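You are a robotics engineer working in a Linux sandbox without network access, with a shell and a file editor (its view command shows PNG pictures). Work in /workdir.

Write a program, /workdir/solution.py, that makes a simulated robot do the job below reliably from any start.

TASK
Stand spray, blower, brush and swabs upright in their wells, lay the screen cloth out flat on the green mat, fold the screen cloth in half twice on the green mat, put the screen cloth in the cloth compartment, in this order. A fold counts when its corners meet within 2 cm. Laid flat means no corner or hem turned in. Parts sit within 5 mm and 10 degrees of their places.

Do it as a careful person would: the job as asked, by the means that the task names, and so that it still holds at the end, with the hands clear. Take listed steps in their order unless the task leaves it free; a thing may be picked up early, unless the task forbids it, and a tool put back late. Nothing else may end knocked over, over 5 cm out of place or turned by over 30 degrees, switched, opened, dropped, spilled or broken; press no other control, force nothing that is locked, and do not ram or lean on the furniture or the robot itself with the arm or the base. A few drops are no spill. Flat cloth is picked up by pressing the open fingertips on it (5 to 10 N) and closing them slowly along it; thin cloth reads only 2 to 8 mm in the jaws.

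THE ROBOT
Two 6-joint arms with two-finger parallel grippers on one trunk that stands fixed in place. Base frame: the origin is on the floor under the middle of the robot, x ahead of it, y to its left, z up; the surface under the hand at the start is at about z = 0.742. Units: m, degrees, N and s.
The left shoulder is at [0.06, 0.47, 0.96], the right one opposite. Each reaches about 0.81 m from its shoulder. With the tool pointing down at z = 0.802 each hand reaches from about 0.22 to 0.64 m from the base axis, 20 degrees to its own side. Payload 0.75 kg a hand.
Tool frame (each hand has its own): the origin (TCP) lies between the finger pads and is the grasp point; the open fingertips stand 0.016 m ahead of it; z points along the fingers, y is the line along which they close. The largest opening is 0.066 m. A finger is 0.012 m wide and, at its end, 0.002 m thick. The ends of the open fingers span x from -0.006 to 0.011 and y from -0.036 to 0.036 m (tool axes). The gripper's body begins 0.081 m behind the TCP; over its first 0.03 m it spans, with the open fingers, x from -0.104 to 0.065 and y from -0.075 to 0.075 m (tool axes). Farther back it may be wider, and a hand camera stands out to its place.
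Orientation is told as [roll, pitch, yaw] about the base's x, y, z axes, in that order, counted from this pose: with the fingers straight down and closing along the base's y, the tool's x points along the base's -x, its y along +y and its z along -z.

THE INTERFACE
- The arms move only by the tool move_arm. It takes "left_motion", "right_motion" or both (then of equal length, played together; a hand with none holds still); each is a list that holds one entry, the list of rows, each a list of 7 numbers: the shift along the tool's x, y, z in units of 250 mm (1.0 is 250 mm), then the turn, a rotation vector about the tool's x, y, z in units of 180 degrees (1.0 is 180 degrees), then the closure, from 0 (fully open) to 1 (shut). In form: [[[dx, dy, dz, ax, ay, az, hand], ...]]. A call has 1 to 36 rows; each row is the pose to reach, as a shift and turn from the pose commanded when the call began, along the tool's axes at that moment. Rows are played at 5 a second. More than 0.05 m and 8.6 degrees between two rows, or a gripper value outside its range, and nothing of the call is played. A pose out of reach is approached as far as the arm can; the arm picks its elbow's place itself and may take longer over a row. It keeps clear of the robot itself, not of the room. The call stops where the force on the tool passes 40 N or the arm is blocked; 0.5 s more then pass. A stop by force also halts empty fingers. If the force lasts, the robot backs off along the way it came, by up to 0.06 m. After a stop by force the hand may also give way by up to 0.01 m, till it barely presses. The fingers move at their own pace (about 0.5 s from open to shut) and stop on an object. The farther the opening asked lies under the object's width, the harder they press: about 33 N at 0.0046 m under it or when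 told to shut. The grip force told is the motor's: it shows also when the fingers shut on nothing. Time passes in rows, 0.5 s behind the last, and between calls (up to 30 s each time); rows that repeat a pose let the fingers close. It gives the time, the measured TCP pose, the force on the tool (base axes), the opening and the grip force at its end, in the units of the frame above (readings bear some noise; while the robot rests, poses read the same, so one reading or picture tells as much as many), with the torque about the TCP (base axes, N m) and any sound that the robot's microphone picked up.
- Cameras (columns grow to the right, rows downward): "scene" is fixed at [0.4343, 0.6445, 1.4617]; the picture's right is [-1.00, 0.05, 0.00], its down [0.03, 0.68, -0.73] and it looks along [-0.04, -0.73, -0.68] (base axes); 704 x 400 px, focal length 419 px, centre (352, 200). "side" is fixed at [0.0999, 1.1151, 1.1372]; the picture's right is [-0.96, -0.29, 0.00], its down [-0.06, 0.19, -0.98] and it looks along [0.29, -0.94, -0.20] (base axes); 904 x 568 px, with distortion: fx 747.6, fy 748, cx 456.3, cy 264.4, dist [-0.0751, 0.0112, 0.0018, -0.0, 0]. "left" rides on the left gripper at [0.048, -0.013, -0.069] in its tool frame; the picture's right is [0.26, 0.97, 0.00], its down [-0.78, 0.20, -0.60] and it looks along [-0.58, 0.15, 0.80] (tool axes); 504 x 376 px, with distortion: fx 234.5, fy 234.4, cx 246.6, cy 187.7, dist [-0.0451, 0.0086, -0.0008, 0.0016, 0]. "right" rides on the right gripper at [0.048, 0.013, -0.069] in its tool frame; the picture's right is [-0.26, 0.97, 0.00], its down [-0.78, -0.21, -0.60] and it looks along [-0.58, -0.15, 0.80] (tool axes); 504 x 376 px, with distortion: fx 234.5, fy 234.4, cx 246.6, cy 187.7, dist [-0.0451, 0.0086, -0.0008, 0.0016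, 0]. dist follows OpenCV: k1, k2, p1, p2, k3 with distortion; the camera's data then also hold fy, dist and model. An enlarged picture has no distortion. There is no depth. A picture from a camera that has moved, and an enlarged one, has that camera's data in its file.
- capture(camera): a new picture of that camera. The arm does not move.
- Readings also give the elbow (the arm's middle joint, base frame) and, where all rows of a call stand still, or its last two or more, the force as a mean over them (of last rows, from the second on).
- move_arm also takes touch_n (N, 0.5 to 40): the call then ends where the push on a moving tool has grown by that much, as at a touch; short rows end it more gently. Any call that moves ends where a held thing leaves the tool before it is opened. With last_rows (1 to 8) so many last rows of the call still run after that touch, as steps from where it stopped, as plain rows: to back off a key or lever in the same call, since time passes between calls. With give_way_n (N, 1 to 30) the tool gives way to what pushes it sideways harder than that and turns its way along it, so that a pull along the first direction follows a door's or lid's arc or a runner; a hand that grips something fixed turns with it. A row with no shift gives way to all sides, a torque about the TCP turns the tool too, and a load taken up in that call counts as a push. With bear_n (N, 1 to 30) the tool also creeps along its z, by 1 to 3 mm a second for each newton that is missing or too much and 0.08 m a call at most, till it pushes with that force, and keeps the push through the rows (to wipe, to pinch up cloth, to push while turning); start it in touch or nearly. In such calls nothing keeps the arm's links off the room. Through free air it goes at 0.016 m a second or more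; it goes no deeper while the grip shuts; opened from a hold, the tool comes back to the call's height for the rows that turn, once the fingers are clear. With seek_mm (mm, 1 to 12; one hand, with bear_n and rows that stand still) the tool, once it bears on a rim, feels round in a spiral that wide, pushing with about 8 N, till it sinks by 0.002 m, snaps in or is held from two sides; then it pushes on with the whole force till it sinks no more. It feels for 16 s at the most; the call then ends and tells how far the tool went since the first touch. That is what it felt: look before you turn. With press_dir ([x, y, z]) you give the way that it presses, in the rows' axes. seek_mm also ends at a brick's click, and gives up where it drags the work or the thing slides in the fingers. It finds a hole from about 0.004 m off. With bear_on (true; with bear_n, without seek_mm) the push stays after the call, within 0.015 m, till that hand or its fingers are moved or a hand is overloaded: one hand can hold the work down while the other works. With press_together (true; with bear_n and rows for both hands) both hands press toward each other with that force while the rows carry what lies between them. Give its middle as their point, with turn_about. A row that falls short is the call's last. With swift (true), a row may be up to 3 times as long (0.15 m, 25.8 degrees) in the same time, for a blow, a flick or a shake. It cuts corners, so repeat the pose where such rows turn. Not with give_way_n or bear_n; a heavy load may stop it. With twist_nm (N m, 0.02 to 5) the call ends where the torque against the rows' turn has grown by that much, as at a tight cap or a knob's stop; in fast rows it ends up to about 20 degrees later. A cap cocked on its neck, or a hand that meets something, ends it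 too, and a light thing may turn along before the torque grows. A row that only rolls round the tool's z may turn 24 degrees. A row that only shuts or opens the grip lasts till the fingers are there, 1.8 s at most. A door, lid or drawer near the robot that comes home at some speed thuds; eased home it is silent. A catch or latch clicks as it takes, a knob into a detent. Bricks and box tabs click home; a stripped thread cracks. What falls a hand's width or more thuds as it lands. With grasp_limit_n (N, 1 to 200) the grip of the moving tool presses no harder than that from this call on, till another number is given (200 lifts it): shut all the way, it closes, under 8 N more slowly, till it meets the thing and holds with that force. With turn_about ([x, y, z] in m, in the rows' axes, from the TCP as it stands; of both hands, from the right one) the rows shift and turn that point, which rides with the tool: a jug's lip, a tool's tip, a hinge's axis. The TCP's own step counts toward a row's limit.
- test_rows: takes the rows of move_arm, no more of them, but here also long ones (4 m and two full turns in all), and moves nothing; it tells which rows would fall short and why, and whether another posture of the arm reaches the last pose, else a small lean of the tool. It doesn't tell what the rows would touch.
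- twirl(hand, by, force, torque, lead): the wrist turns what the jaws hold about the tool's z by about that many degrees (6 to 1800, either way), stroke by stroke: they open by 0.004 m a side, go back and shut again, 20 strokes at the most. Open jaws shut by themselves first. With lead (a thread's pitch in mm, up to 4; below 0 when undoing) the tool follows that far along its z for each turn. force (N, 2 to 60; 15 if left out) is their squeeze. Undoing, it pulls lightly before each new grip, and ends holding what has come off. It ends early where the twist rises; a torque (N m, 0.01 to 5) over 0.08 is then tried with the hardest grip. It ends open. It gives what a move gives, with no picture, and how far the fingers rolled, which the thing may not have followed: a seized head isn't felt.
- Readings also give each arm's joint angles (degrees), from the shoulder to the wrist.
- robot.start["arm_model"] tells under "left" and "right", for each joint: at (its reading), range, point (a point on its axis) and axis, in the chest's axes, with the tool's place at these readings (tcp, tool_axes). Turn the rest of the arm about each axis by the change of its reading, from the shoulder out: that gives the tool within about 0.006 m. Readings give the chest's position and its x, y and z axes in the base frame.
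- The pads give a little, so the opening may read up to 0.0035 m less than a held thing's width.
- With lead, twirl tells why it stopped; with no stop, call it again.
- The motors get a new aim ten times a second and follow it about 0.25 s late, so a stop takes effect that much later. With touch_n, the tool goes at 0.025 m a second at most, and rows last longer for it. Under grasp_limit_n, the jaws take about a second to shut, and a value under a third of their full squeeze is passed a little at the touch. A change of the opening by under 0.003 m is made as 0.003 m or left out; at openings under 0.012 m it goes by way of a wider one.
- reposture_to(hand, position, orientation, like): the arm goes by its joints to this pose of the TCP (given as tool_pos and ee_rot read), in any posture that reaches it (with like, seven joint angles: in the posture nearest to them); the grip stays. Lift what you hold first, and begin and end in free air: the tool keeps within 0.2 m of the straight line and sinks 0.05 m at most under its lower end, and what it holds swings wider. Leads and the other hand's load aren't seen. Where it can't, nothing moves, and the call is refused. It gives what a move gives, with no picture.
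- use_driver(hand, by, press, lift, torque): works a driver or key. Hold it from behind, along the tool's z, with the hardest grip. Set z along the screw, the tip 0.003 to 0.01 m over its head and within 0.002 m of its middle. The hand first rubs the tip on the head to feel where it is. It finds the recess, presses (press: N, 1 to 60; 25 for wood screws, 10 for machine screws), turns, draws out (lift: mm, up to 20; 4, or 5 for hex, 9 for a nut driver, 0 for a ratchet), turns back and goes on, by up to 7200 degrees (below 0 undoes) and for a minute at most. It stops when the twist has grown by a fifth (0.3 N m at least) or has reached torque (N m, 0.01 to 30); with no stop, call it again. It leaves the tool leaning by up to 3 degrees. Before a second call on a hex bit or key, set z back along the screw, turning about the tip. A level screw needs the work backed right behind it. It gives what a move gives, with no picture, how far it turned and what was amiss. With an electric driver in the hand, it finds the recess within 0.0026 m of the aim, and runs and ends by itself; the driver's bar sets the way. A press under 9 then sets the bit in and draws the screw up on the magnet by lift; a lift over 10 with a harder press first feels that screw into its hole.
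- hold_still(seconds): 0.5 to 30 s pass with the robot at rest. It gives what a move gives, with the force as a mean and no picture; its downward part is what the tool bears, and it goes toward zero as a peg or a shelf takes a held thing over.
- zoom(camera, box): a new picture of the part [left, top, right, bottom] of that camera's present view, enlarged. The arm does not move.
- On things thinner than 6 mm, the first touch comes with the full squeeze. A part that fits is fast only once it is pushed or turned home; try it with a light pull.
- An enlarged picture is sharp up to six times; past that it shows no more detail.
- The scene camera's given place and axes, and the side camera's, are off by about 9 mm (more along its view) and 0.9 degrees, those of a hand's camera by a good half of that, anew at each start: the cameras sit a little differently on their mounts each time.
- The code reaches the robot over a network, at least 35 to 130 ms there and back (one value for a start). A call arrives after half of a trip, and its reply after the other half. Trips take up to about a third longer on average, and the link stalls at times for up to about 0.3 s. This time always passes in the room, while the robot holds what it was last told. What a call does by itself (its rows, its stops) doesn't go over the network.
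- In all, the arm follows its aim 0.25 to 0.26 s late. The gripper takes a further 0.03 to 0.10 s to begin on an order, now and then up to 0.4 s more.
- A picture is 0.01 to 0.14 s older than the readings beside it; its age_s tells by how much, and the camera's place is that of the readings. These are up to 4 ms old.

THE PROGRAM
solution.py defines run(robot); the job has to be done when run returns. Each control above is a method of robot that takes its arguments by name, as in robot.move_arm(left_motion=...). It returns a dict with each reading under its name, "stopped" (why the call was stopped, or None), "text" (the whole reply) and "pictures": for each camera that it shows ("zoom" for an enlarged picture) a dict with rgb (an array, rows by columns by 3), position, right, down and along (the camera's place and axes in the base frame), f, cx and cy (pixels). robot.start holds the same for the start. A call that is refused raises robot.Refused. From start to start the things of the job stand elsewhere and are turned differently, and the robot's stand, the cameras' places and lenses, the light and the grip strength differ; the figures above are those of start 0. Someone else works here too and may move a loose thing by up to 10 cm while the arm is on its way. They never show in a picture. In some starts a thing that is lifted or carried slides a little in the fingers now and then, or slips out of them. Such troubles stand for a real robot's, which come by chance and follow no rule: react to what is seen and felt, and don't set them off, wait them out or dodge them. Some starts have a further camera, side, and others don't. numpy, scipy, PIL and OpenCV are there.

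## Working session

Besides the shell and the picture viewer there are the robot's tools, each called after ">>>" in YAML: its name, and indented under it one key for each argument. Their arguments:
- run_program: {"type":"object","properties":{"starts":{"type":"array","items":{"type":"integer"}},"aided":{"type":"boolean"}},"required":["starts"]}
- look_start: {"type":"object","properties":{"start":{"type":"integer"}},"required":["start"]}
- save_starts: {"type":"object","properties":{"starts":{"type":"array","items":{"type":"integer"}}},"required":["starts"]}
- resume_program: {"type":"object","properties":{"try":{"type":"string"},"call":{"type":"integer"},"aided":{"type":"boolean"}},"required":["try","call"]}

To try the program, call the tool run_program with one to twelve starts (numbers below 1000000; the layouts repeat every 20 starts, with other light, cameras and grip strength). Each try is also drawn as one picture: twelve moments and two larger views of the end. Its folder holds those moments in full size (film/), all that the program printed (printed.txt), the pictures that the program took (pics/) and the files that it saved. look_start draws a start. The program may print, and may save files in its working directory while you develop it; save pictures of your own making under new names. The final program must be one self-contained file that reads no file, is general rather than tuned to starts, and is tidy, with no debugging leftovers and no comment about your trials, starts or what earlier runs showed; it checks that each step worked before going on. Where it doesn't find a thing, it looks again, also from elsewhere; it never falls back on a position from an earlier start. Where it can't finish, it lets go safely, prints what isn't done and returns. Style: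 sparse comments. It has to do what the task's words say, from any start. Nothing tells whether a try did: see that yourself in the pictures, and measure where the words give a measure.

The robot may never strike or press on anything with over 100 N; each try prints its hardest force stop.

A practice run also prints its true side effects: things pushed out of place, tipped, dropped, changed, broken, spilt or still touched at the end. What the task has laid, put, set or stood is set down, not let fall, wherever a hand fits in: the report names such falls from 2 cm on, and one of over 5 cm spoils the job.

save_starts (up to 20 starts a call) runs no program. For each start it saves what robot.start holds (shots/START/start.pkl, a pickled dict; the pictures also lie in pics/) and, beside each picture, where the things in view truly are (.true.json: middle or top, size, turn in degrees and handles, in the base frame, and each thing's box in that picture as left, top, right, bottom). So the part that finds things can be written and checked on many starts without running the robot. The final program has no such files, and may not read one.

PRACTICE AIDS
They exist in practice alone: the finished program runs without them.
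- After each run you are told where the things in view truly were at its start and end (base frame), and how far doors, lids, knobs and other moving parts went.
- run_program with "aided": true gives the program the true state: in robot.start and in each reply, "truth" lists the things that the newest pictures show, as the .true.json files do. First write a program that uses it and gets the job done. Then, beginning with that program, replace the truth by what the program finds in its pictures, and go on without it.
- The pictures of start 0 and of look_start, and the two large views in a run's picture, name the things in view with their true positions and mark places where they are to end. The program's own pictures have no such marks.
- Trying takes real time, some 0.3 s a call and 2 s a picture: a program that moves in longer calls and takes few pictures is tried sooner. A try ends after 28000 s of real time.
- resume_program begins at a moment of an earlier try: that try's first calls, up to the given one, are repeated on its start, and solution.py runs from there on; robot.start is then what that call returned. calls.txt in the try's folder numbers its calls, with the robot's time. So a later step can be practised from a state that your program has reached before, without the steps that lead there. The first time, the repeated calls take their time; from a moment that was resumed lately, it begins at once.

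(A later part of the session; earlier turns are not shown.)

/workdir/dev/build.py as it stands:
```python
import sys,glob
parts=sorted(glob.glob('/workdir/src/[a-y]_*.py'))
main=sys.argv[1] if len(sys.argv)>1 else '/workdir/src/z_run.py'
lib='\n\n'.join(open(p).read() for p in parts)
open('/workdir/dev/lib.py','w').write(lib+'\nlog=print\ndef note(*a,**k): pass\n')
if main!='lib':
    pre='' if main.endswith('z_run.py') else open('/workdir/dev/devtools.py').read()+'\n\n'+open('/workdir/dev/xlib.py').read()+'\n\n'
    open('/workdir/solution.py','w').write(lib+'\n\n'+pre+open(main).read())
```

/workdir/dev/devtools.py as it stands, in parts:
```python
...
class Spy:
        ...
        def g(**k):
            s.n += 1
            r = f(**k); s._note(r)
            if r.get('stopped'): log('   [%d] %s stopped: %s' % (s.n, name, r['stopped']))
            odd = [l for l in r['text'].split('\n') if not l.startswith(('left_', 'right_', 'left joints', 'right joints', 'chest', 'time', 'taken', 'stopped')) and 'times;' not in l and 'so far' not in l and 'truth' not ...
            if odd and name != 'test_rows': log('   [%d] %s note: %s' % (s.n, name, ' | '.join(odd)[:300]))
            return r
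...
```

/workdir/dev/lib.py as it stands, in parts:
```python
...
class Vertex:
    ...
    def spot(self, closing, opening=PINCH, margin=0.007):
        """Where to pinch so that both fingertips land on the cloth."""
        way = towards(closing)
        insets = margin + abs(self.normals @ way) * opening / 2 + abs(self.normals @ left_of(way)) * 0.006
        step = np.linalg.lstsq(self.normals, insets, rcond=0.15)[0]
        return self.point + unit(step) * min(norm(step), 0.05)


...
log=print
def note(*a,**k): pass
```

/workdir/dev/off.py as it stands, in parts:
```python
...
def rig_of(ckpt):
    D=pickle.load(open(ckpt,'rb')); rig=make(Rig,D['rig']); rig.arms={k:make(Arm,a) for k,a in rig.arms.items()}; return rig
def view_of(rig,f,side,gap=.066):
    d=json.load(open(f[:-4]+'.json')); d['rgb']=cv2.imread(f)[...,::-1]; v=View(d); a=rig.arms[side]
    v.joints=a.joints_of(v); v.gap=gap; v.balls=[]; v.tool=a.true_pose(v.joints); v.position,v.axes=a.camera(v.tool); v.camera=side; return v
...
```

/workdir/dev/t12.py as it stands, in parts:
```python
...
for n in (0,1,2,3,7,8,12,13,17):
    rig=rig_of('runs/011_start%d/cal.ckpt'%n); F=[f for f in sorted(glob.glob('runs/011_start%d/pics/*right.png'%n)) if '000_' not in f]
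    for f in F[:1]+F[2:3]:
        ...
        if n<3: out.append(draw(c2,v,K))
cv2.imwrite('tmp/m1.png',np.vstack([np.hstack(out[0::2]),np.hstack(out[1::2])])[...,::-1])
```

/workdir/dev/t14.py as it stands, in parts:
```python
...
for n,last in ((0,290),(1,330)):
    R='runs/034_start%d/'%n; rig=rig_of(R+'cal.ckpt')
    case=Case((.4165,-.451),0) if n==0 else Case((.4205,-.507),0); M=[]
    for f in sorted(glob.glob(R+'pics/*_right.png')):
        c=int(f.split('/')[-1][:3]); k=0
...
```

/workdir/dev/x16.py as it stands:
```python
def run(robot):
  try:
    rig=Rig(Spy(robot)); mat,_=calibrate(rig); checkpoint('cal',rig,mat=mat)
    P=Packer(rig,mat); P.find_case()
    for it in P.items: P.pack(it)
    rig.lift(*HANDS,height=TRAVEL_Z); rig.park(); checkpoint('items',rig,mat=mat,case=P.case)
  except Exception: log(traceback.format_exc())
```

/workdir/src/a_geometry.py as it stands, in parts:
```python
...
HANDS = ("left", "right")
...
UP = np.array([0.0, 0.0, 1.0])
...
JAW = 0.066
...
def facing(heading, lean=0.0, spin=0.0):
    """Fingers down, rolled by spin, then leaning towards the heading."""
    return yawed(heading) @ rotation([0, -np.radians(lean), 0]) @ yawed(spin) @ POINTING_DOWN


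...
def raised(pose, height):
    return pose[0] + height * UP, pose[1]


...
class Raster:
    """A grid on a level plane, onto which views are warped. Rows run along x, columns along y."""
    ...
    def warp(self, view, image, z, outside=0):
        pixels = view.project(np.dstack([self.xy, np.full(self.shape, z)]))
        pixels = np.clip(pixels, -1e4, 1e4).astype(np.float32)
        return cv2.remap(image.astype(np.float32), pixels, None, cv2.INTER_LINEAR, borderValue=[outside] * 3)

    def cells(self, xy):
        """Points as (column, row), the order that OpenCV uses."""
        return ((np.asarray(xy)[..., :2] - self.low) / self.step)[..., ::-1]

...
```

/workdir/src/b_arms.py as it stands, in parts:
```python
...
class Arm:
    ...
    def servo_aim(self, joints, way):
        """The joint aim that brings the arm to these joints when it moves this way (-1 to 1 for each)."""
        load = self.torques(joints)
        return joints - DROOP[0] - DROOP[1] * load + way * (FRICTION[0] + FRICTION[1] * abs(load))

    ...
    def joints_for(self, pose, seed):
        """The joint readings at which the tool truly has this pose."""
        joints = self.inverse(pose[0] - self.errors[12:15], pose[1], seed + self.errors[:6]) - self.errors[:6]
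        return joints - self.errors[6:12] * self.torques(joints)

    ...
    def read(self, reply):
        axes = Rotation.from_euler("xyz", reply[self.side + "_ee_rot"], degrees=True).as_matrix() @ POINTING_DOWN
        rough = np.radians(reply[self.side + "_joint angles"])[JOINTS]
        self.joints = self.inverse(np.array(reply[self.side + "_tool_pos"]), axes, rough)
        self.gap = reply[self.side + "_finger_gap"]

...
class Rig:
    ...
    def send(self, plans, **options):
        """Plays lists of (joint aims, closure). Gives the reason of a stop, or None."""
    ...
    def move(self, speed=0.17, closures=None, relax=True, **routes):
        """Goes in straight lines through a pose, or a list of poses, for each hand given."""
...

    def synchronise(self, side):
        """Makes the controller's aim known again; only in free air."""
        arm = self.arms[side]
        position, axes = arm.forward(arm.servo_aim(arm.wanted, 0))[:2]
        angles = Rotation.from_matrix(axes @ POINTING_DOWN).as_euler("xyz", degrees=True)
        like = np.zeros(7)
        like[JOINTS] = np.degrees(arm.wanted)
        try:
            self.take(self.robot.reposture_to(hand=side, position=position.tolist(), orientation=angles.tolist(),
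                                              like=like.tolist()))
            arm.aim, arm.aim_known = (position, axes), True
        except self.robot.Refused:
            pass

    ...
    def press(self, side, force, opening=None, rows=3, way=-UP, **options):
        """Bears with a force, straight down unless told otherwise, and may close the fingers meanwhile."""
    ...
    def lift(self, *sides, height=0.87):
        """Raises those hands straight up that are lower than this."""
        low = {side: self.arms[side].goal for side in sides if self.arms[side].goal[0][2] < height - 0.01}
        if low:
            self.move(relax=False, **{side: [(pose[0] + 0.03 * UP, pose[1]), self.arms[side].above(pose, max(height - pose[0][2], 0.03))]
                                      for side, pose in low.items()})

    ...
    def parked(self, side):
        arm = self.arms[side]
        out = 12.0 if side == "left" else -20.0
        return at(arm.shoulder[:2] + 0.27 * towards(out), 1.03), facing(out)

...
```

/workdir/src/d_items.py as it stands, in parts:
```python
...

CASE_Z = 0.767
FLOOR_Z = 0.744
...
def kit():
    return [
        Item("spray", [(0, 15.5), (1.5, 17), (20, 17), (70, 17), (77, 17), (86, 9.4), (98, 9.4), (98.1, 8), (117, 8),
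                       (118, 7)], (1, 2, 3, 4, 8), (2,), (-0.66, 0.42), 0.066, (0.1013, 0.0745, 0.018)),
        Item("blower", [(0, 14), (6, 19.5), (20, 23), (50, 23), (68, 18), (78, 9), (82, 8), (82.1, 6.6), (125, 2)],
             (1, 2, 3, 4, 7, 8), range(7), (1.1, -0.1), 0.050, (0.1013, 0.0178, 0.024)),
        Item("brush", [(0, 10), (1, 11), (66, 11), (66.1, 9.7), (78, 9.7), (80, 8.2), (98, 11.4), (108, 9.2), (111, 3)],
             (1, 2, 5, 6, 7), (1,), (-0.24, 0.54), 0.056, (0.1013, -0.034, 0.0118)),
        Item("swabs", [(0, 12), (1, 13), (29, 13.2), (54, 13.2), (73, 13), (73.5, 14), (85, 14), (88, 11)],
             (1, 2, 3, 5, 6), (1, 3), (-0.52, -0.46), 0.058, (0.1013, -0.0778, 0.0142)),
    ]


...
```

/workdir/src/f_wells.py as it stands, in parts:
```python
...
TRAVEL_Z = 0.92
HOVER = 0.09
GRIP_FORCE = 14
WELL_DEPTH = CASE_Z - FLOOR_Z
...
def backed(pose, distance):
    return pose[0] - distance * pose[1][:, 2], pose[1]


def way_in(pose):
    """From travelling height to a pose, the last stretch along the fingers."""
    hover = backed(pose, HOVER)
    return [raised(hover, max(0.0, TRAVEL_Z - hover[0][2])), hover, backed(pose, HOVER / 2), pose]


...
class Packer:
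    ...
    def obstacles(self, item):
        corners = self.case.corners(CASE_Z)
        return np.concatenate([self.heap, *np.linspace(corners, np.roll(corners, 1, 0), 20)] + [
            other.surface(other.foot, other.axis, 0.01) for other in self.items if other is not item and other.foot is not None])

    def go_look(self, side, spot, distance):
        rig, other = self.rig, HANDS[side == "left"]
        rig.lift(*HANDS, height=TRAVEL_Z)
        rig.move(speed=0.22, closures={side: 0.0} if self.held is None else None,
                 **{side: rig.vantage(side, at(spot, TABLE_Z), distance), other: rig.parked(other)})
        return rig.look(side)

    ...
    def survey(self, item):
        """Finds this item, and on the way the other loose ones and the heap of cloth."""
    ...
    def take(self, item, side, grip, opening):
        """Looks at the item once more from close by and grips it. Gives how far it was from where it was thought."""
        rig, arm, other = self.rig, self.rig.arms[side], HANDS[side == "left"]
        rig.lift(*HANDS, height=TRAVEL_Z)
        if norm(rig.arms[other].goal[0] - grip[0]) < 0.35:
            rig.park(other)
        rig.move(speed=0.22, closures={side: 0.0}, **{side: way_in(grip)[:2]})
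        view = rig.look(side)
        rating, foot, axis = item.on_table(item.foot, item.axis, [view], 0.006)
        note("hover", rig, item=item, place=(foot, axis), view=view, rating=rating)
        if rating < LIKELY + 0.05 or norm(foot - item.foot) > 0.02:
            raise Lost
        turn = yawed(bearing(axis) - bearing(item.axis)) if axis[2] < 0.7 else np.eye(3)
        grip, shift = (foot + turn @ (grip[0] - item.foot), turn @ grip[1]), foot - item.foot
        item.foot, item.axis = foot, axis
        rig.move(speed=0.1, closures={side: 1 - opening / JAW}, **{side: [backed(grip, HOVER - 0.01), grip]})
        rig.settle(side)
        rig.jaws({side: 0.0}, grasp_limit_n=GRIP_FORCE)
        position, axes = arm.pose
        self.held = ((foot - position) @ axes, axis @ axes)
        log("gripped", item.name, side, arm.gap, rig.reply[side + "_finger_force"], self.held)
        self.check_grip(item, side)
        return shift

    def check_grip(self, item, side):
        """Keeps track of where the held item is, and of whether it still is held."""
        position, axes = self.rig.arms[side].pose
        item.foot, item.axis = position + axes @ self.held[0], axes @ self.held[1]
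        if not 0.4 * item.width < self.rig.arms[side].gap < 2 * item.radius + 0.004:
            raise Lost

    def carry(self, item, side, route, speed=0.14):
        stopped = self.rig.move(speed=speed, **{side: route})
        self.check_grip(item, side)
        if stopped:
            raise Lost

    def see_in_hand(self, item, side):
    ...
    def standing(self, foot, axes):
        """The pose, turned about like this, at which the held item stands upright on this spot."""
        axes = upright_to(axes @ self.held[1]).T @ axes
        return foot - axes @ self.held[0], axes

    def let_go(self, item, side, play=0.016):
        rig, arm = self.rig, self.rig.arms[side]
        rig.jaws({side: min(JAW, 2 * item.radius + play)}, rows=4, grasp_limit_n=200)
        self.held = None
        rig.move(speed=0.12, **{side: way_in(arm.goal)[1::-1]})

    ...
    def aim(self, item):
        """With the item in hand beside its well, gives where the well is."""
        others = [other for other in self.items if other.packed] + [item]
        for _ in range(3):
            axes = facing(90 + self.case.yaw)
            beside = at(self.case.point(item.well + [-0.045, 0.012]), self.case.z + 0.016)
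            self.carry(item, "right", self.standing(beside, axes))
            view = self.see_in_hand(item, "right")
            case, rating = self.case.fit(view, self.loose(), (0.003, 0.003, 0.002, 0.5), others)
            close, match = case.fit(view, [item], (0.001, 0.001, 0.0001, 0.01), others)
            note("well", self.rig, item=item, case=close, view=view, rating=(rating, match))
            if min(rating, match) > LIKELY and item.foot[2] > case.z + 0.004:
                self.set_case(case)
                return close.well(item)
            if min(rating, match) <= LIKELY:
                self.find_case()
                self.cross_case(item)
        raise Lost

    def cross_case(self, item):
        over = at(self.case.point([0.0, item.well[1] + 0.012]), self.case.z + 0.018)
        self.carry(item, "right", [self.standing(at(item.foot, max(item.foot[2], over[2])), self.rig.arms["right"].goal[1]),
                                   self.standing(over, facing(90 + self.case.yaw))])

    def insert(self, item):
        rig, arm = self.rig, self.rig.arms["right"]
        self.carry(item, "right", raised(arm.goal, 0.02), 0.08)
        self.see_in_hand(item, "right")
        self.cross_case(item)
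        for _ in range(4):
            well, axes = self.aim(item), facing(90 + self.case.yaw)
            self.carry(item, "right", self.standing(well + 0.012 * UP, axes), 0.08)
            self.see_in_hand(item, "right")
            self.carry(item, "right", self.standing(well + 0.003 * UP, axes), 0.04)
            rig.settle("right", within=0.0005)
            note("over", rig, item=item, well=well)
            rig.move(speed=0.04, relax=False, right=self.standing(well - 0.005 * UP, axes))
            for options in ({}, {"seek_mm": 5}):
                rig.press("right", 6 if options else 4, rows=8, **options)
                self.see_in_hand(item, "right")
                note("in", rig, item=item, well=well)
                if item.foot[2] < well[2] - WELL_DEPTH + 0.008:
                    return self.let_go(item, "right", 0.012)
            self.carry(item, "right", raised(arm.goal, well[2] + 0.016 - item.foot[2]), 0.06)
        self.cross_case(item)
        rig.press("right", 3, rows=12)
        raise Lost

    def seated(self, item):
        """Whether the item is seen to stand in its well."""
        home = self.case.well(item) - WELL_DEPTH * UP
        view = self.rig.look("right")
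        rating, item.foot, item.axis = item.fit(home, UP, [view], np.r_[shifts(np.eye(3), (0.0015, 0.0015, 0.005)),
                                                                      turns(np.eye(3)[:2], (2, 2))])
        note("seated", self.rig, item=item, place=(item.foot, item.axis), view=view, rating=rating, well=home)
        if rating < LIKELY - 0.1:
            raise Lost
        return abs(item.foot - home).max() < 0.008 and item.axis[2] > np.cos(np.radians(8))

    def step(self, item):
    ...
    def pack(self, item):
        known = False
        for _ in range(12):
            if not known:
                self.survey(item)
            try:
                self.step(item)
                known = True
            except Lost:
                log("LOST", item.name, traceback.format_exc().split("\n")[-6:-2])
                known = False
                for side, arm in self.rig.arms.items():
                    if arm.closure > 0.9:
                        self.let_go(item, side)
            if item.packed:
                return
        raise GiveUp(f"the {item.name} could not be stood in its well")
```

```bash
cd /workdir; grep -v '^find' runs/034_start0/log.txt | tail -n +91 | grep -v '_held' | cut -c1-190 | head -24; grep '^find' runs/034_start0/log.txt | cut -c1-200 | head -12; grep -v '^find' runs/034_start1/log.txt | tail -22 | cut -c1-200
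```

```text
n69_in swabs c 323 t 566.1 w 414 foot [ 520.5 -527.   750.5] axis [-0.001 -0.082] r None off well [  0.3   2.4 -13.2] true [0.524, -0.531, 0.788] 1 gap [0.0656, 0.025]
   [324] move_arm note: the right tool went since the first touch: [0.0016, 0.0054, -0.0026]
n71_in swabs c 325 t 583.0 w 429 foot [ 520.1 -528.5  757. ] axis [ 0.016 -0.006] r None off well [-0.1  0.9 -6.7] true [0.525, -0.528, 0.789] 7 gap [0.0656, 0.025]
n73_well swabs c 329 t 587.2 w 432 foot [ 478.1 -520.9  773.3] axis [-0.005  0.125] r [0.84 0.84]  true [0.482, -0.517, 0.813] 8 gap [0.0656, 0.025]
n75_over swabs c 336 t 596.1 w 439 foot [ 510.9 -529.1  767.7] axis [0.002 0.   ] r None off well [-1.  -0.6  3.1] true [0.516, -0.53, 0.81] 0 gap [0.0656, 0.025]
n78_in swabs c 339 t 599.2 w 442 foot [ 511.9 -526.8  758.6] axis [-0.008 -0.161] r None off well [ 0.   1.7 -6. ] true [0.516, -0.53, 0.788] 1 gap [0.0656, 0.025]
   [340] move_arm note: the right tool went since the first touch: [0.0047, 0.0073, -0.0016]
n80_in swabs c 341 t 616.3 w 457 foot [ 515.1 -520.9  758.1] axis [ 0.004 -0.141] r None off well [ 3.2  7.6 -6.6] true [0.52, -0.524, 0.789] 4 gap [0.0656, 0.0252]
n82_well swabs c 345 t 620.4 w 461 foot [ 470.6 -519.3  774. ] axis [-0.006  0.161] r [0.09 0.12]  true [0.475, -0.513, 0.813] 10 gap [0.0656, 0.025]
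case [ 0.317 -0.432] -5.532009374239034 0.7705962628032638 0.32200024
case [ 0.386 -0.443] -0.42101881688233006 0.7686929844971759 0.64904577
n84_well swabs c 353 t 635.4 w 475 foot [ 441.7 -507.8  782.9] axis [ 0.004 -0.009] r [0.84 0.84]  true [0.446, -0.509, 0.824] 2 gap [0.0656, 0.025]
n86_over swabs c 360 t 644.5 w 481 foot [ 488.3 -522.5  768.8] axis [-0.002 -0.002] r None off well [-0.4 -0.8  4.1] true [0.494, -0.523, 0.812] 2 gap [0.0656, 0.025]
n88_in swabs c 363 t 647.6 w 484 foot [ 489.2 -519.9  767.8] axis [ 0.019 -0.075] r None off well [0.4 1.8 3. ] true [0.493, -0.525, 0.811] 5 gap [0.0656, 0.025]
   [364] move_arm stopped: stopped in row 8 (right hand): it sank and bears again, or is held from two sides; the commanded pose is now the measured one
   [364] move_arm note: the right tool went since the first touch: [-0.0011, -0.006, -0.0053]
n90_in swabs c 365 t 657.5 w 492 foot [ 487.1 -520.2  763.4] axis [ 0.026 -0.225] r None off well [-1.7  1.5 -1.3] true [0.492, -0.532, 0.807] 17 gap [0.0656, 0.025]
n92_well swabs c 369 t 661.8 w 496 foot [ 446.5 -506.5  783.8] axis [-0.04  -0.062] r [0.84 0.84]  true [0.448, -0.511, 0.826] 4 gap [0.0656, 0.025]
n94_over swabs c 375 t 669.5 w 502 foot [ 488.3 -521.8  765.9] axis [0.    0.001] r None off well [-1.  -0.   1.8] true [0.494, -0.523, 0.808] 1 gap [0.0656, 0.025]
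n96_in swabs c 378 t 672.7 w 505 foot [ 489.7 -521.7  753. ] axis [-0.003 -0.029] r None off well [  0.4   0.1 -11.1] true [0.494, -0.523, 0.788] 0 gap [0.0656, 0.025]
   [379] move_arm note: the right tool went since the first touch: [-0.0011, -0.0044, -0.0011]
n98_in swabs c 380 t 689.6 w 519 foot [ 488.4 -523.2  751. ] axis [-0.    -0.104] r None off well [ -0.8  -1.4 -13.1] true [0.493, -0.528, 0.789] 6 gap [0.0656, 0.025]
LOST swabs ['    self.insert(item)', '    ~~~~~~~~~~~^^^^^^', '  File "solution.py", line 1441, in insert', '    raise Lost']
n99_hover swabs c 392 t 711.7 w 532 foot [ 394.2 -508.   744.4] axis [0. 0.] r 0.73  true [0.397, -0.51, 0.788] 0 gap [0.0656, 0.0656]
find spray [(0.81, array([0.663, 0.206, 0.739]), array([0., 0., 1.])), (0.81, array([0.663, 0.206, 0.739]), array([0., 0., 1.]))]
find blower [(1.01, array([0.612, 0.318, 0.737]), array([0., 0., 1.])), (1.01, array([0.612, 0.318, 0.737]), array([0., 0., 1.]))]
find brush [(0.81, array([0.561, 0.132, 0.735]), array([0., 0., 1.])), (0.81, array([0.56 , 0.133, 0.737]), array([0., 0., 1.]))]
find swabs [(0.76, array([0.454, 0.176, 0.741]), array([0., 0., 1.])), (0.76, array([0.454, 0.176, 0.741]), array([0., 0., 1.]))]
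find blower [(1.0, array([0.612, 0.318, 0.735]), array([0., 0., 1.])), (0.99, array([0.611, 0.32 , 0.74 ]), array([0., 0., 1.]))]
find brush [(0.71, array([0.559, 0.139, 0.74 ]), array([0., 0., 1.])), (0.71, array([0.559, 0.139, 0.74 ]), array([0., 0., 1.]))]
find swabs [(0.76, array([0.453, 0.176, 0.738]), array([0., 0., 1.])), (0.76, array([0.453, 0.177, 0.74 ]), array([0., 0., 1.]))]
find brush [(0.81, array([0.56 , 0.137, 0.74 ]), array([0., 0., 1.])), (0.81, array([0.56 , 0.137, 0.741]), array([0., 0., 1.]))]
find swabs [(0.71, array([0.455, 0.176, 0.741]), array([0., 0., 1.])), (0.72, array([0.455, 0.176, 0.742]), array([0., 0., 1.]))]
find swabs [(0.76, array([0.455, 0.176, 0.741]), array([0., 0., 1.])), (0.76, array([0.455, 0.176, 0.741]), array([0., 0., 1.]))]
find swabs [(0.6, array([ 0.52 , -0.529,  0.741]), array([0., 0., 1.])), (0.49, array([ 0.536, -0.566,  0.748]), array([-0.123,  0.987,  0.103])), (0.48, array([ 0.529, -0.491,  0.756]), array([-0.012
find swabs [(0.26, array([0.489, 0.526, 0.74 ]), array([0., 0., 1.])), (0.3, array([0.492, 0.575, 0.74 ]), array([0., 0., 1.])), (0.26, array([0.515, 0.545, 0.755]), array([-0.979,  0.204, -0.002])), 
LOST swabs ['    self.check_grip(item, side)', '    ~~~~~~~~~~~~~~~^^^^^^^^^^^^', '  File "solution.py", line 1347, in check_grip', '    raise Lost']
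   [631] move_arm stopped: stopped in row 7 (right hand): the force on the tool passed its limit at 40 N (the readings are from after the stop); the commanded pose is now the measured one
plan swabs (np.float64(0.03162827181676006), 'right', np.float64(0.048)) [ 0.435 -0.661  0.757] 20.000000000000004 [array([ 0.435, -0.661,  0.827]), array([ 0.424, -0.113,  0.829]), array([ 0.424, -0.
   [654] move_arm stopped: stopped in row 14 (right hand): the force on the tool passed its limit at 40 N (the readings are from after the stop); the commanded pose is now the measured one
n135_hover swabs c 655 t 1188.9 w 922 foot [ 425.8 -604.1  757.4] axis [ 0.079 -0.993] r 0.72  true [0.429, -0.633, 0.77] 114 gap [0.0659, 0.0659]
   [657] move_arm stopped: stopped in row 5 (right hand): the force on the tool passed its limit at 40 N (the readings are from after the stop); the commanded pose is now the measured one
gripped swabs right 0.0 0.0 (array([-0.044, -0.089,  0.178]), array([-0.894, -0.416, -0.165]))
LOST swabs ['    self.check_grip(item, side)', '    ~~~~~~~~~~~~~~~^^^^^^^^^^^^', '  File "solution.py", line 1347, in check_grip', '    raise Lost']
plan swabs (np.float64(0.03971993434413812), 'right', np.float64(0.048)) [ 0.436 -0.667  0.752] 20.0 [array([ 0.436, -0.667,  0.822]), array([ 0.424, -0.113,  0.824]), array([ 0.424, -0.113,  0.766])]
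   [685] move_arm stopped: stopped in row 16 (right hand): the force on the tool passed its limit at 40 N (the readings are from after the stop); the commanded pose is now the measured one
n136_hover swabs c 686 t 1240.3 w 969 foot [ 424.9 -603.9  754. ] axis [ 0.097 -0.989] r 0.62  true [0.429, -0.633, 0.77] 114 gap [0.0659, 0.0659]
   [688] move_arm stopped: stopped in row 5 (right hand): the force on the tool passed its limit at 40 N (the readings are from after the stop); the commanded pose is now the measured one
gripped swabs right 0.0004 0.0 (array([-0.053, -0.094,  0.167]), array([-0.899, -0.395, -0.191]))
LOST swabs ['    self.check_grip(item, side)', '    ~~~~~~~~~~~~~~~^^^^^^^^^^^^', '  File "solution.py", line 1347, in check_grip', '    raise Lost']
Traceback (most recent call last):
  File "solution.py", line 1635, in run
    for it in P.items: P.pack(it)
                       ~~~~~~^^^^
  File "solution.py", line 1486, in pack
    raise GiveUp(f"the {item.name} could not be stood in its well")
<run_path>.GiveUp: the swabs could not be stood in its well
```

```bash
cd /workdir; cat > dev/t15.py <<'E'
from off import *
out=[]
for n in (0,1,3):
    R='runs/011_start%d/'%n; rig=rig_of(R+'cal.ckpt'); g=Raster((.15,-.9),(1.0,-.2),.002)
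    v=view_of(rig,sorted(glob.glob(R+'pics/*_right.png'))[1],'right'); im=np.ascontiguousarray(g.warp(v,v.rgb,.74).astype(np.uint8))
    for y in np.arange(-.8,-.55,.05): cv2.putText(im,'|%.2f'%-y,(int(g.cells([0,y])[0])-2,100+int((y+.8)*600)),0,.4,(255,255,0),1)
    for x in np.arange(.75,.96,.05): cv2.putText(im,'_%.2f'%x,(200,int(g.cells([x,0])[1])),0,.4,(255,255,0),1)
    out.append(im)
cv2.imwrite('tmp/m1.png',np.hstack(out)[...,::-1])
E
python3 dev/t15.py
```

```text
(no output)
```

View /workdir/tmp/m1.png

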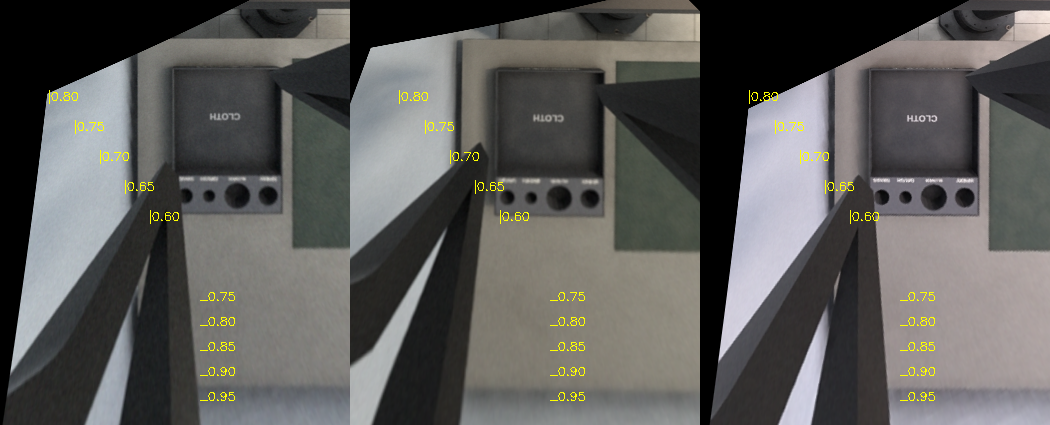

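```bash
cd /workdir; python3 - <<'E'
s=open('src/d_items.py').read()
s=s.replace("CASE_Z = 0.767","CASE_Z = 0.768").replace("(0.1013, 0.0745, 0.018)","(0.1013, 0.0748, 0.0178)").replace("(0.1013, 0.0178, 0.024)","(0.1013, 0.0179, 0.0238)")
s=s.replace("(0.1013, -0.034, 0.0118)","(0.1013, -0.0342, 0.0113)").replace("(0.1013, -0.0778, 0.0142)","(0.1013, -0.0783, 0.0138)")
s=s.replace("[(0, 10), (1, 11), (66, 11), (66.1, 9.7)","[(0, 9.5), (1, 10.5), (66, 10.5), (66.1, 9.7)").replace("(29, 13.2), (54, 13.2)","(29, 13.1), (54, 13.1)")
open('src/d_items.py','w').write(s)
s=open('src/b_arms.py').read()
s=s.replace('out = 12.0 if side == "left" else -20.0','out = 12.0 if side == "left" else 0.0')
s=s.replace('''    def synchronise(self, side):''','''    def home_in(self, side, poses):
        """Goes through poses that lie close together, adding at each what the joints fell short by before."""
        arm, way, extra = self.arms[side], np.zeros(6), np.zeros(6)
        for pose in poses:
            joints = arm.joints_for(pose, arm.wanted)
            way = np.clip(way + (joints - arm.wanted) / np.radians(0.3), -1, 1)
            arm.goal, arm.wanted = pose, joints
            if self.send({side: [(arm.servo_aim(joints + extra, way), arm.closure)] * 2}):
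                raise Lost
            extra += 0.7 * (joints - arm.joints).clip(-0.01, 0.01)
            log("  home", ((arm.pose[0] - pose[0]) * 1000).round(1), np.degrees(arm.joints - joints).round(2))

    def synchronise(self, side):''')
open('src/b_arms.py','w').write(s)
s=open('src/f_wells.py').read()
s=s.replace("GRIP_FORCE = 14","GRIP_FORCE = 20\nTABLE_END = -0.505")
s=s.replace('''        return np.concatenate([self.heap, *np.linspace(corners, np.roll(corners, 1, 0), 20)] + [''','''        wall = np.mgrid[0.1:0.9:0.02, 0:1, 0.75:1.2:0.02].reshape(3, -1).T + [0, self.mat.centre[1] + TABLE_END, 0]
        return np.concatenate([self.heap, wall, *np.linspace(corners, np.roll(corners, 1, 0), 20)] + [''')
s=s.replace('''        rig.lift(*HANDS, height=TRAVEL_Z)
        rig.move(speed=0.22, closures={side: 0.0} if''','''        spot = spot[0], max(spot[1], self.mat.centre[1] + TABLE_END + 0.12)
        rig.lift(*HANDS, height=TRAVEL_Z)
        rig.move(speed=0.22, closures={side: 0.0} if''')
s=s.replace('''        rig.move(speed=0.22, closures={side: 0.0}, **{side: way_in(grip)[:2]})
''','''        if rig.move(speed=0.22, closures={side: 0.0}, **{side: way_in(grip)[:2]}):
            raise Lost
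''').replace('''        rig.move(speed=0.1, closures={side: 1 - opening / JAW}, **{side: [backed(grip, HOVER - 0.01), grip]})
''','''        if rig.move(speed=0.1, closures={side: 1 - opening / JAW}, **{side: [backed(grip, HOVER - 0.01), grip]}):
            raise Lost
''')
s=s.replace("(0.003, 0.003, 0.002, 0.5), others)","(0.003, 0.003, 0.001, 0.5), others)")
a=s.index("    def insert(self, item):"); b=s.index("    def seated(self, item):")
s=s[:a]+'''    def push_in(self, item, well, **options):
        """Presses the item down and gives how deep it then is in the well."""
        self.rig.press("right", 4, rows=8, **options)
        self.check_grip(item, "right")
        note("in", self.rig, item=item, well=well)
        return well[2] - item.foot[2]

    def insert(self, item):
        rig, arm = self.rig, self.rig.arms["right"]
        self.carry(item, "right", raised(arm.goal, 0.02), 0.08)
        self.see_in_hand(item, "right")
        self.cross_case(item)
        for attempt in range(6):
            well, axes = self.aim(item), facing(90 + self.case.yaw)
            self.carry(item, "right", self.standing(well + 0.017 * UP, axes), 0.08)
            self.see_in_hand(item, "right")
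            rig.home_in("right", [self.standing(well + height * UP, axes) for height in (0.013, 0.01, 0.007, 0.004, -0.005)])
            depth = self.push_in(item, well)
            if depth < 0.004 and attempt % 3 == 2:
                depth = self.push_in(item, well, seek_mm=4)
            if 0.004 < depth < WELL_DEPTH - 0.005:
                depth = self.push_in(item, well)
            if depth > 0.008:
                return self.let_go(item, "right", 0.012)
            self.carry(item, "right", raised(arm.goal, depth + 0.016), 0.06)
        self.cross_case(item)
        rig.press("right", 3, rows=12)
        raise Lost

'''+s[b:]
s=s.replace('''            if not known:
                self.survey(item)
''','''            if not known:
                self.survey(item)
                if self.in_well(item):
                    item.packed = True
                    return
''').replace('''        return abs(item.foot - home).max() < 0.008 and item.axis[2] > np.cos(np.radians(8))
''','''        return self.in_well(item)

    def in_well(self, item):
        return abs(item.foot + WELL_DEPTH * UP - self.case.well(item)).max() < 0.008 and item.axis[2] > np.cos(np.radians(8))
''')
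open('src/f_wells.py','w').write(s)
E
python3 dev/build.py dev/x16.py
```

```text
(no output)
```

>>> run_program:
  starts: [21,22,23,24,26,28]
  aided: true

```text
start 21: the program ran to its end; ended at 358 s after 228 calls; force stops 0; side effects: none; picture: runs/035_start21/film.png
truly, at the start (base frame, m): spray bottle middle [0.466, 0.31, 0.799], turned -100.0 degrees; air blower middle [0.622, 0.128, 0.802], turned -150.0 degrees; dust brush middle [0.497, 0.107, 0.795], turned -90.0 degrees; swab tube middle [0.604, 0.2, 0.784], turned 38.0 degrees; screen cloth middle [0.379, 0.17, 0.76], its own corners [[0.34, 0.275, 0.741], [0.375, 0.176, 0.741], [0.485, 0.111, 0.741], [0.295, 0.144, 0.741]], 23% lying open; green mat top [0.46, -0.17, 0.742], turned 90.0 degrees; cloth compartment top [0.386, -0.505, 0.744], turned -90.0 degrees; sound lead middle [0.376, 0.525, 0.743]; video plug middle [0.51, 0.621, 0.746], turned -90.0 degrees; sound plug middle [0.513, 0.554, 0.745], turned -90.0 degrees; sound plug middle [0.513, 0.496, 0.745], turned -90.0 degrees; kit case middle [0.42, -0.505, 0.754], turned -90.0 degrees; network lead middle [0.376, 0.4, 0.743]; network plug middle [0.512, 0.429, 0.747], turned -90.0 degrees
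truly, at the end (base frame, m): spray bottle middle [0.522, -0.429, 0.803], turned -141.0 degrees; air blower middle [0.523, -0.487, 0.806], turned 170.0 degrees; dust brush middle [0.522, -0.538, 0.799], turned -95.0 degrees; swab tube middle [0.522, -0.581, 0.788], turned 8.0 degrees; screen cloth middle [0.379, 0.17, 0.76], its own corners [[0.34, 0.275, 0.741], [0.375, 0.176, 0.741], [0.485, 0.111, 0.741], [0.295, 0.144, 0.741]], 23% lying open; green mat top [0.46, -0.17, 0.742], turned 90.0 degrees; cloth compartment top [0.386, -0.505, 0.744], turned -90.0 degrees; sound lead middle [0.376, 0.525, 0.743]; kit case middle [0.42, -0.505, 0.754], turned -90.0 degrees; network lead middle [0.376, 0.4, 0.743]; sound plug middle [0.513, 0.554, 0.745], turned -90.0 degrees; sound plug middle [0.513, 0.496, 0.745], turned -90.0 degrees; network plug middle [0.512, 0.429, 0.747], turned -90.0 degrees; network plug middle [0.512, 0.371, 0.747], turned -90.0 degrees

start 22: the program ran to its end; ended at 359 s after 215 calls; force stops 0; side effects: none; picture: runs/035_start22/film.png
truly, at the start (base frame, m): spray bottle middle [0.622, 0.301, 0.799], turned -46.0 degrees; air blower middle [0.555, 0.181, 0.802], turned -169.0 degrees; dust brush middle [0.467, 0.151, 0.795], turned -76.0 degrees; swab tube middle [0.473, 0.258, 0.784], turned -111.0 degrees; screen cloth middle [0.406, 0.124, 0.761], its own corners [[0.362, 0.216, 0.741], [0.391, 0.118, 0.741], [0.504, 0.02, 0.743], [0.357, 0.138, 0.741]], 22% lying open; green mat top [0.46, -0.12, 0.742], turned 90.0 degrees; cloth compartment top [0.386, -0.455, 0.744], turned -90.0 degrees; sound lead middle [0.376, 0.575, 0.743]; video plug middle [0.511, 0.671, 0.746], turned -90.0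 degrees; sound plug middle [0.513, 0.604, 0.745], turned -90.0 degrees; sound plug middle [0.513, 0.546, 0.745], turned -90.0 degrees; network lead middle [0.376, 0.45, 0.743]; kit case middle [0.42, -0.455, 0.754], turned -90.0 degrees; network plug middle [0.512, 0.479, 0.747], turned -90.0 degrees
truly, at the end (base frame, m): spray bottle middle [0.521, -0.38, 0.803], turned -84.0 degrees; air blower middle [0.523, -0.437, 0.806], turned -137.0 degrees; dust brush middle [0.521, -0.488, 0.799], turned -143.0 degrees; swab tube middle [0.522, -0.533, 0.788], turned -139.0 degrees; screen cloth middle [0.406, 0.124, 0.761], its own corners [[0.362, 0.216, 0.741], [0.391, 0.118, 0.741], [0.504, 0.02, 0.743], [0.357, 0.138, 0.741]], 22% lying open; green mat top [0.46, -0.12, 0.742], turned 90.0 degrees; cloth compartment top [0.386, -0.455, 0.744], turned -90.0 degrees; sound lead middle [0.376, 0.575, 0.743]; network lead middle [0.376, 0.45, 0.743]; kit case middle [0.42, -0.455, 0.754], turned -90.0 degrees; sound plug middle [0.513, 0.546, 0.745], turned -90.0 degrees; network plug middle [0.512, 0.479, 0.747], turned -90.0 degrees; sound plug middle [0.513, 0.604, 0.745], turned -90.0 degrees; network plug middle [0.512, 0.421, 0.747], turned -90.0 degrees

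start 23: the program ran to its end; ended at 253 s after 166 calls; force stops 12, the hardest at 61 N; side effects: none; picture: runs/035_start23/film.png
truly, at the start (base frame, m): spray bottle middle [0.587, 0.405, 0.799], turned 30.0 degrees; air blower middle [0.556, 0.249, 0.802], turned 142.0 degrees; dust brush middle [0.546, 0.136, 0.795], turned -71.0 degrees; swab tube middle [0.594, 0.329, 0.784], turned -126.0 degrees; screen cloth middle [0.371, 0.138, 0.762], its own corners [[0.395, 0.253, 0.744], [0.358, 0.152, 0.741], [0.444, 0.033, 0.743], [0.347, 0.194, 0.773]], 19% lying open; green mat top [0.46, -0.12, 0.742], turned 90.0 degrees; cloth compartment top [0.386, -0.455, 0.744], turned -90.0 degrees; sound lead middle [0.376, 0.575, 0.743]; video plug middle [0.511, 0.671, 0.746], turned -90.0 degrees; sound plug middle [0.513, 0.604, 0.745], turned -90.0 degrees; sound plug middle [0.513, 0.546, 0.745], turned -90.0 degrees; network lead middle [0.376, 0.45, 0.743]
truly, at the end (base frame, m): spray bottle middle [0.587, 0.405, 0.799], turned 30.0 degrees; air blower middle [0.556, 0.249, 0.802], turned 142.0 degrees; dust brush middle [0.546, 0.136, 0.795], turned -71.0 degrees; swab tube middle [0.594, 0.329, 0.784], turned -126.0 degrees; screen cloth middle [0.371, 0.138, 0.762], its own corners [[0.395, 0.253, 0.744], [0.358, 0.152, 0.741], [0.444, 0.033, 0.743], [0.347, 0.194, 0.773]], 19% lying open; green mat top [0.46, -0.12, 0.742], turned 90.0 degrees; cloth compartment top [0.386, -0.455, 0.744], turned -90.0 degrees; network plug middle [0.512, 0.421, 0.747], turned -90.0 degrees; network plug middle [0.512, 0.479, 0.747], turned -90.0 degrees; sound plug middle [0.513, 0.546, 0.745], turned -90.0 degrees; sound plug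 middle [0.513, 0.604, 0.745], turned -90.0 degrees; network lead middle [0.376, 0.45, 0.743]; hookup chart middle [0.819, 0.525, 0.873], turned -90.0 degrees; sound lead middle [0.376, 0.575, 0.743]; video plug middle [0.511, 0.671, 0.746], turned -90.0 degrees; kit case middle [0.42, -0.455, 0.754], turned -90.0 degrees

start 24: the program ran to its end; ended at 495 s after 310 calls; force stops 0; side effects: none; picture: runs/035_start24/film.png
truly, at the start (base frame, m): spray bottle middle [0.539, 0.2, 0.799], turned 152.0 degrees; air blower middle [0.7, 0.21, 0.802], turned 141.0 degrees; dust brush middle [0.565, 0.129, 0.795], turned -95.0 degrees; swab tube middle [0.646, 0.371, 0.784], turned 161.0 degrees; screen cloth middle [0.386, 0.252, 0.762], its own corners [[0.398, 0.365, 0.745], [0.395, 0.245, 0.741], [0.474, 0.177, 0.741], [0.362, 0.299, 0.772]], 19% lying open; green mat top [0.46, -0.12, 0.742], turned 90.0 degrees; cloth compartment top [0.386, -0.455, 0.744], turned -90.0 degrees; network lead middle [0.376, 0.45, 0.743]; network plug middle [0.512, 0.421, 0.747], turned -90.0 degrees; network plug middle [0.512, 0.479, 0.747], turned -90.0 degrees; kit case middle [0.42, -0.455, 0.754], turned -90.0 degrees
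truly, at the end (base frame, m): spray bottle middle [0.517, -0.38, 0.803], turned 124.0 degrees; air blower middle [0.519, -0.437, 0.806], turned 105.0 degrees; dust brush middle [0.516, -0.49, 0.799], turned -118.0 degrees; swab tube middle [0.515, -0.534, 0.788], turned 115.0 degrees; screen cloth middle [0.386, 0.252, 0.762], its own corners [[0.398, 0.365, 0.745], [0.395, 0.245, 0.741], [0.474, 0.177, 0.741], [0.362, 0.299, 0.772]], 19% lying open; green mat top [0.46, -0.12, 0.742], turned 90.0 degrees; cloth compartment top [0.382, -0.455, 0.744], turned -91.0 degrees; sound lead middle [0.376, 0.575, 0.743]; network lead middle [0.376, 0.45, 0.743]; kit case middle [0.416, -0.455, 0.754], turned -91.0 degrees; network plug middle [0.512, 0.479, 0.747], turned -90.0 degrees; network plug middle [0.512, 0.421, 0.747], turned -90.0 degrees

start 26: the program ran to its end; ended at 347 s after 213 calls; force stops 0; side effects: none; picture: runs/035_start26/film.png
truly, at the start (base frame, m): spray bottle middle [0.511, 0.248, 0.799], turned 91.0 degrees; air blower middle [0.671, 0.175, 0.802], turned -88.0 degrees; dust brush middle [0.542, 0.131, 0.795], turned -78.0 degrees; swab tube middle [0.482, 0.164, 0.784], turned -115.0 degrees; screen cloth middle [0.394, 0.191, 0.761], its own corners [[0.369, 0.303, 0.741], [0.384, 0.193, 0.741], [0.502, 0.096, 0.755], [0.329, 0.212, 0.741]], 23% lying open; green mat top [0.46, -0.12, 0.742], turned 90.0 degrees; cloth compartment top [0.386, -0.455, 0.744], turned -90.0 degrees; kit case middle [0.42, -0.455, 0.754], turned -90.0 degrees; network lead middle [0.376, 0.45, 0.743]
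truly, at the end (base frame, m): spray bottle middle [0.521, -0.38, 0.803], turned 62.0 degrees; air blower middle [0.522, -0.439, 0.806], turned -100.0 degrees; dust brush middle [0.52, -0.49, 0.799], turned -53.0 degrees; swab tube middle [0.52, -0.534, 0.788], turned 148.0 degrees; screen cloth middle [0.394, 0.191, 0.761], its own corners [[0.369, 0.303, 0.741], [0.384, 0.193, 0.741], [0.502, 0.097, 0.756], [0.329, 0.212, 0.741]], 23% lying open; green mat top [0.46, -0.12, 0.742], turned 90.0 degrees; cloth compartment top [0.386, -0.455, 0.744], turned -90.0 degrees; kit case middle [0.42, -0.455, 0.754], turned -90.0 degrees

start 28: the program ran to its end; ended at 372 s after 237 calls; force stops 0; side effects: none; picture: runs/035_start28/film.png
truly, at the start (base frame, m): spray bottle middle [0.529, 0.25, 0.799], turned 21.0 degrees; air blower middle [0.437, 0.358, 0.802], turned 87.0 degrees; dust brush middle [0.542, 0.117, 0.795], turned -76.0 degrees; swab tube middle [0.477, 0.109, 0.784], turned -175.0 degrees; screen cloth middle [0.305, 0.168, 0.761], its own corners [[0.322, 0.279, 0.745], [0.31, 0.159, 0.741], [0.4, 0.09, 0.741], [0.287, 0.235, 0.78]], 20% lying open; green mat top [0.46, -0.12, 0.742], turned 90.0 degrees; cloth compartment top [0.386, -0.455, 0.744], turned -90.0 degrees; network lead middle [0.376, 0.45, 0.743]; network plug middle [0.512, 0.421, 0.747], turned -90.0 degrees; network plug middle [0.512, 0.479, 0.747], turned -90.0 degrees; sound plug middle [0.513, 0.546, 0.745], turned -90.0 degrees
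truly, at the end (base frame, m): spray bottle middle [0.523, -0.381, 0.803], turned -9.0 degrees; air blower middle [0.523, -0.438, 0.806], turned 45.0 degrees; dust brush middle [0.523, -0.49, 0.799], turned 5.0 degrees; swab tube middle [0.523, -0.534, 0.788], turned -175.0 degrees; screen cloth middle [0.305, 0.168, 0.761], its own corners [[0.322, 0.279, 0.745], [0.31, 0.159, 0.741], [0.4, 0.09, 0.741], [0.287, 0.235, 0.78]], 20% lying open; green mat top [0.46, -0.12, 0.742], turned 90.0 degrees; cloth compartment top [0.386, -0.455, 0.744], turned -90.0 degrees; sound lead middle [0.376, 0.575, 0.743]; network lead middle [0.376, 0.45, 0.743]; kit case middle [0.42, -0.455, 0.754], turned -90.0 degrees; sound plug middle [0.513, 0.546, 0.745], turned -90.0 degrees; network plug middle [0.512, 0.479, 0.747], turned -90.0 degrees; sound plug middle [0.513, 0.604, 0.745], turned -90.0 degrees; network plug middle [0.512, 0.421, 0.747], turned -90.0 degrees; video plug middle [0.511, 0.671, 0.746], turned -90.0 degrees
```

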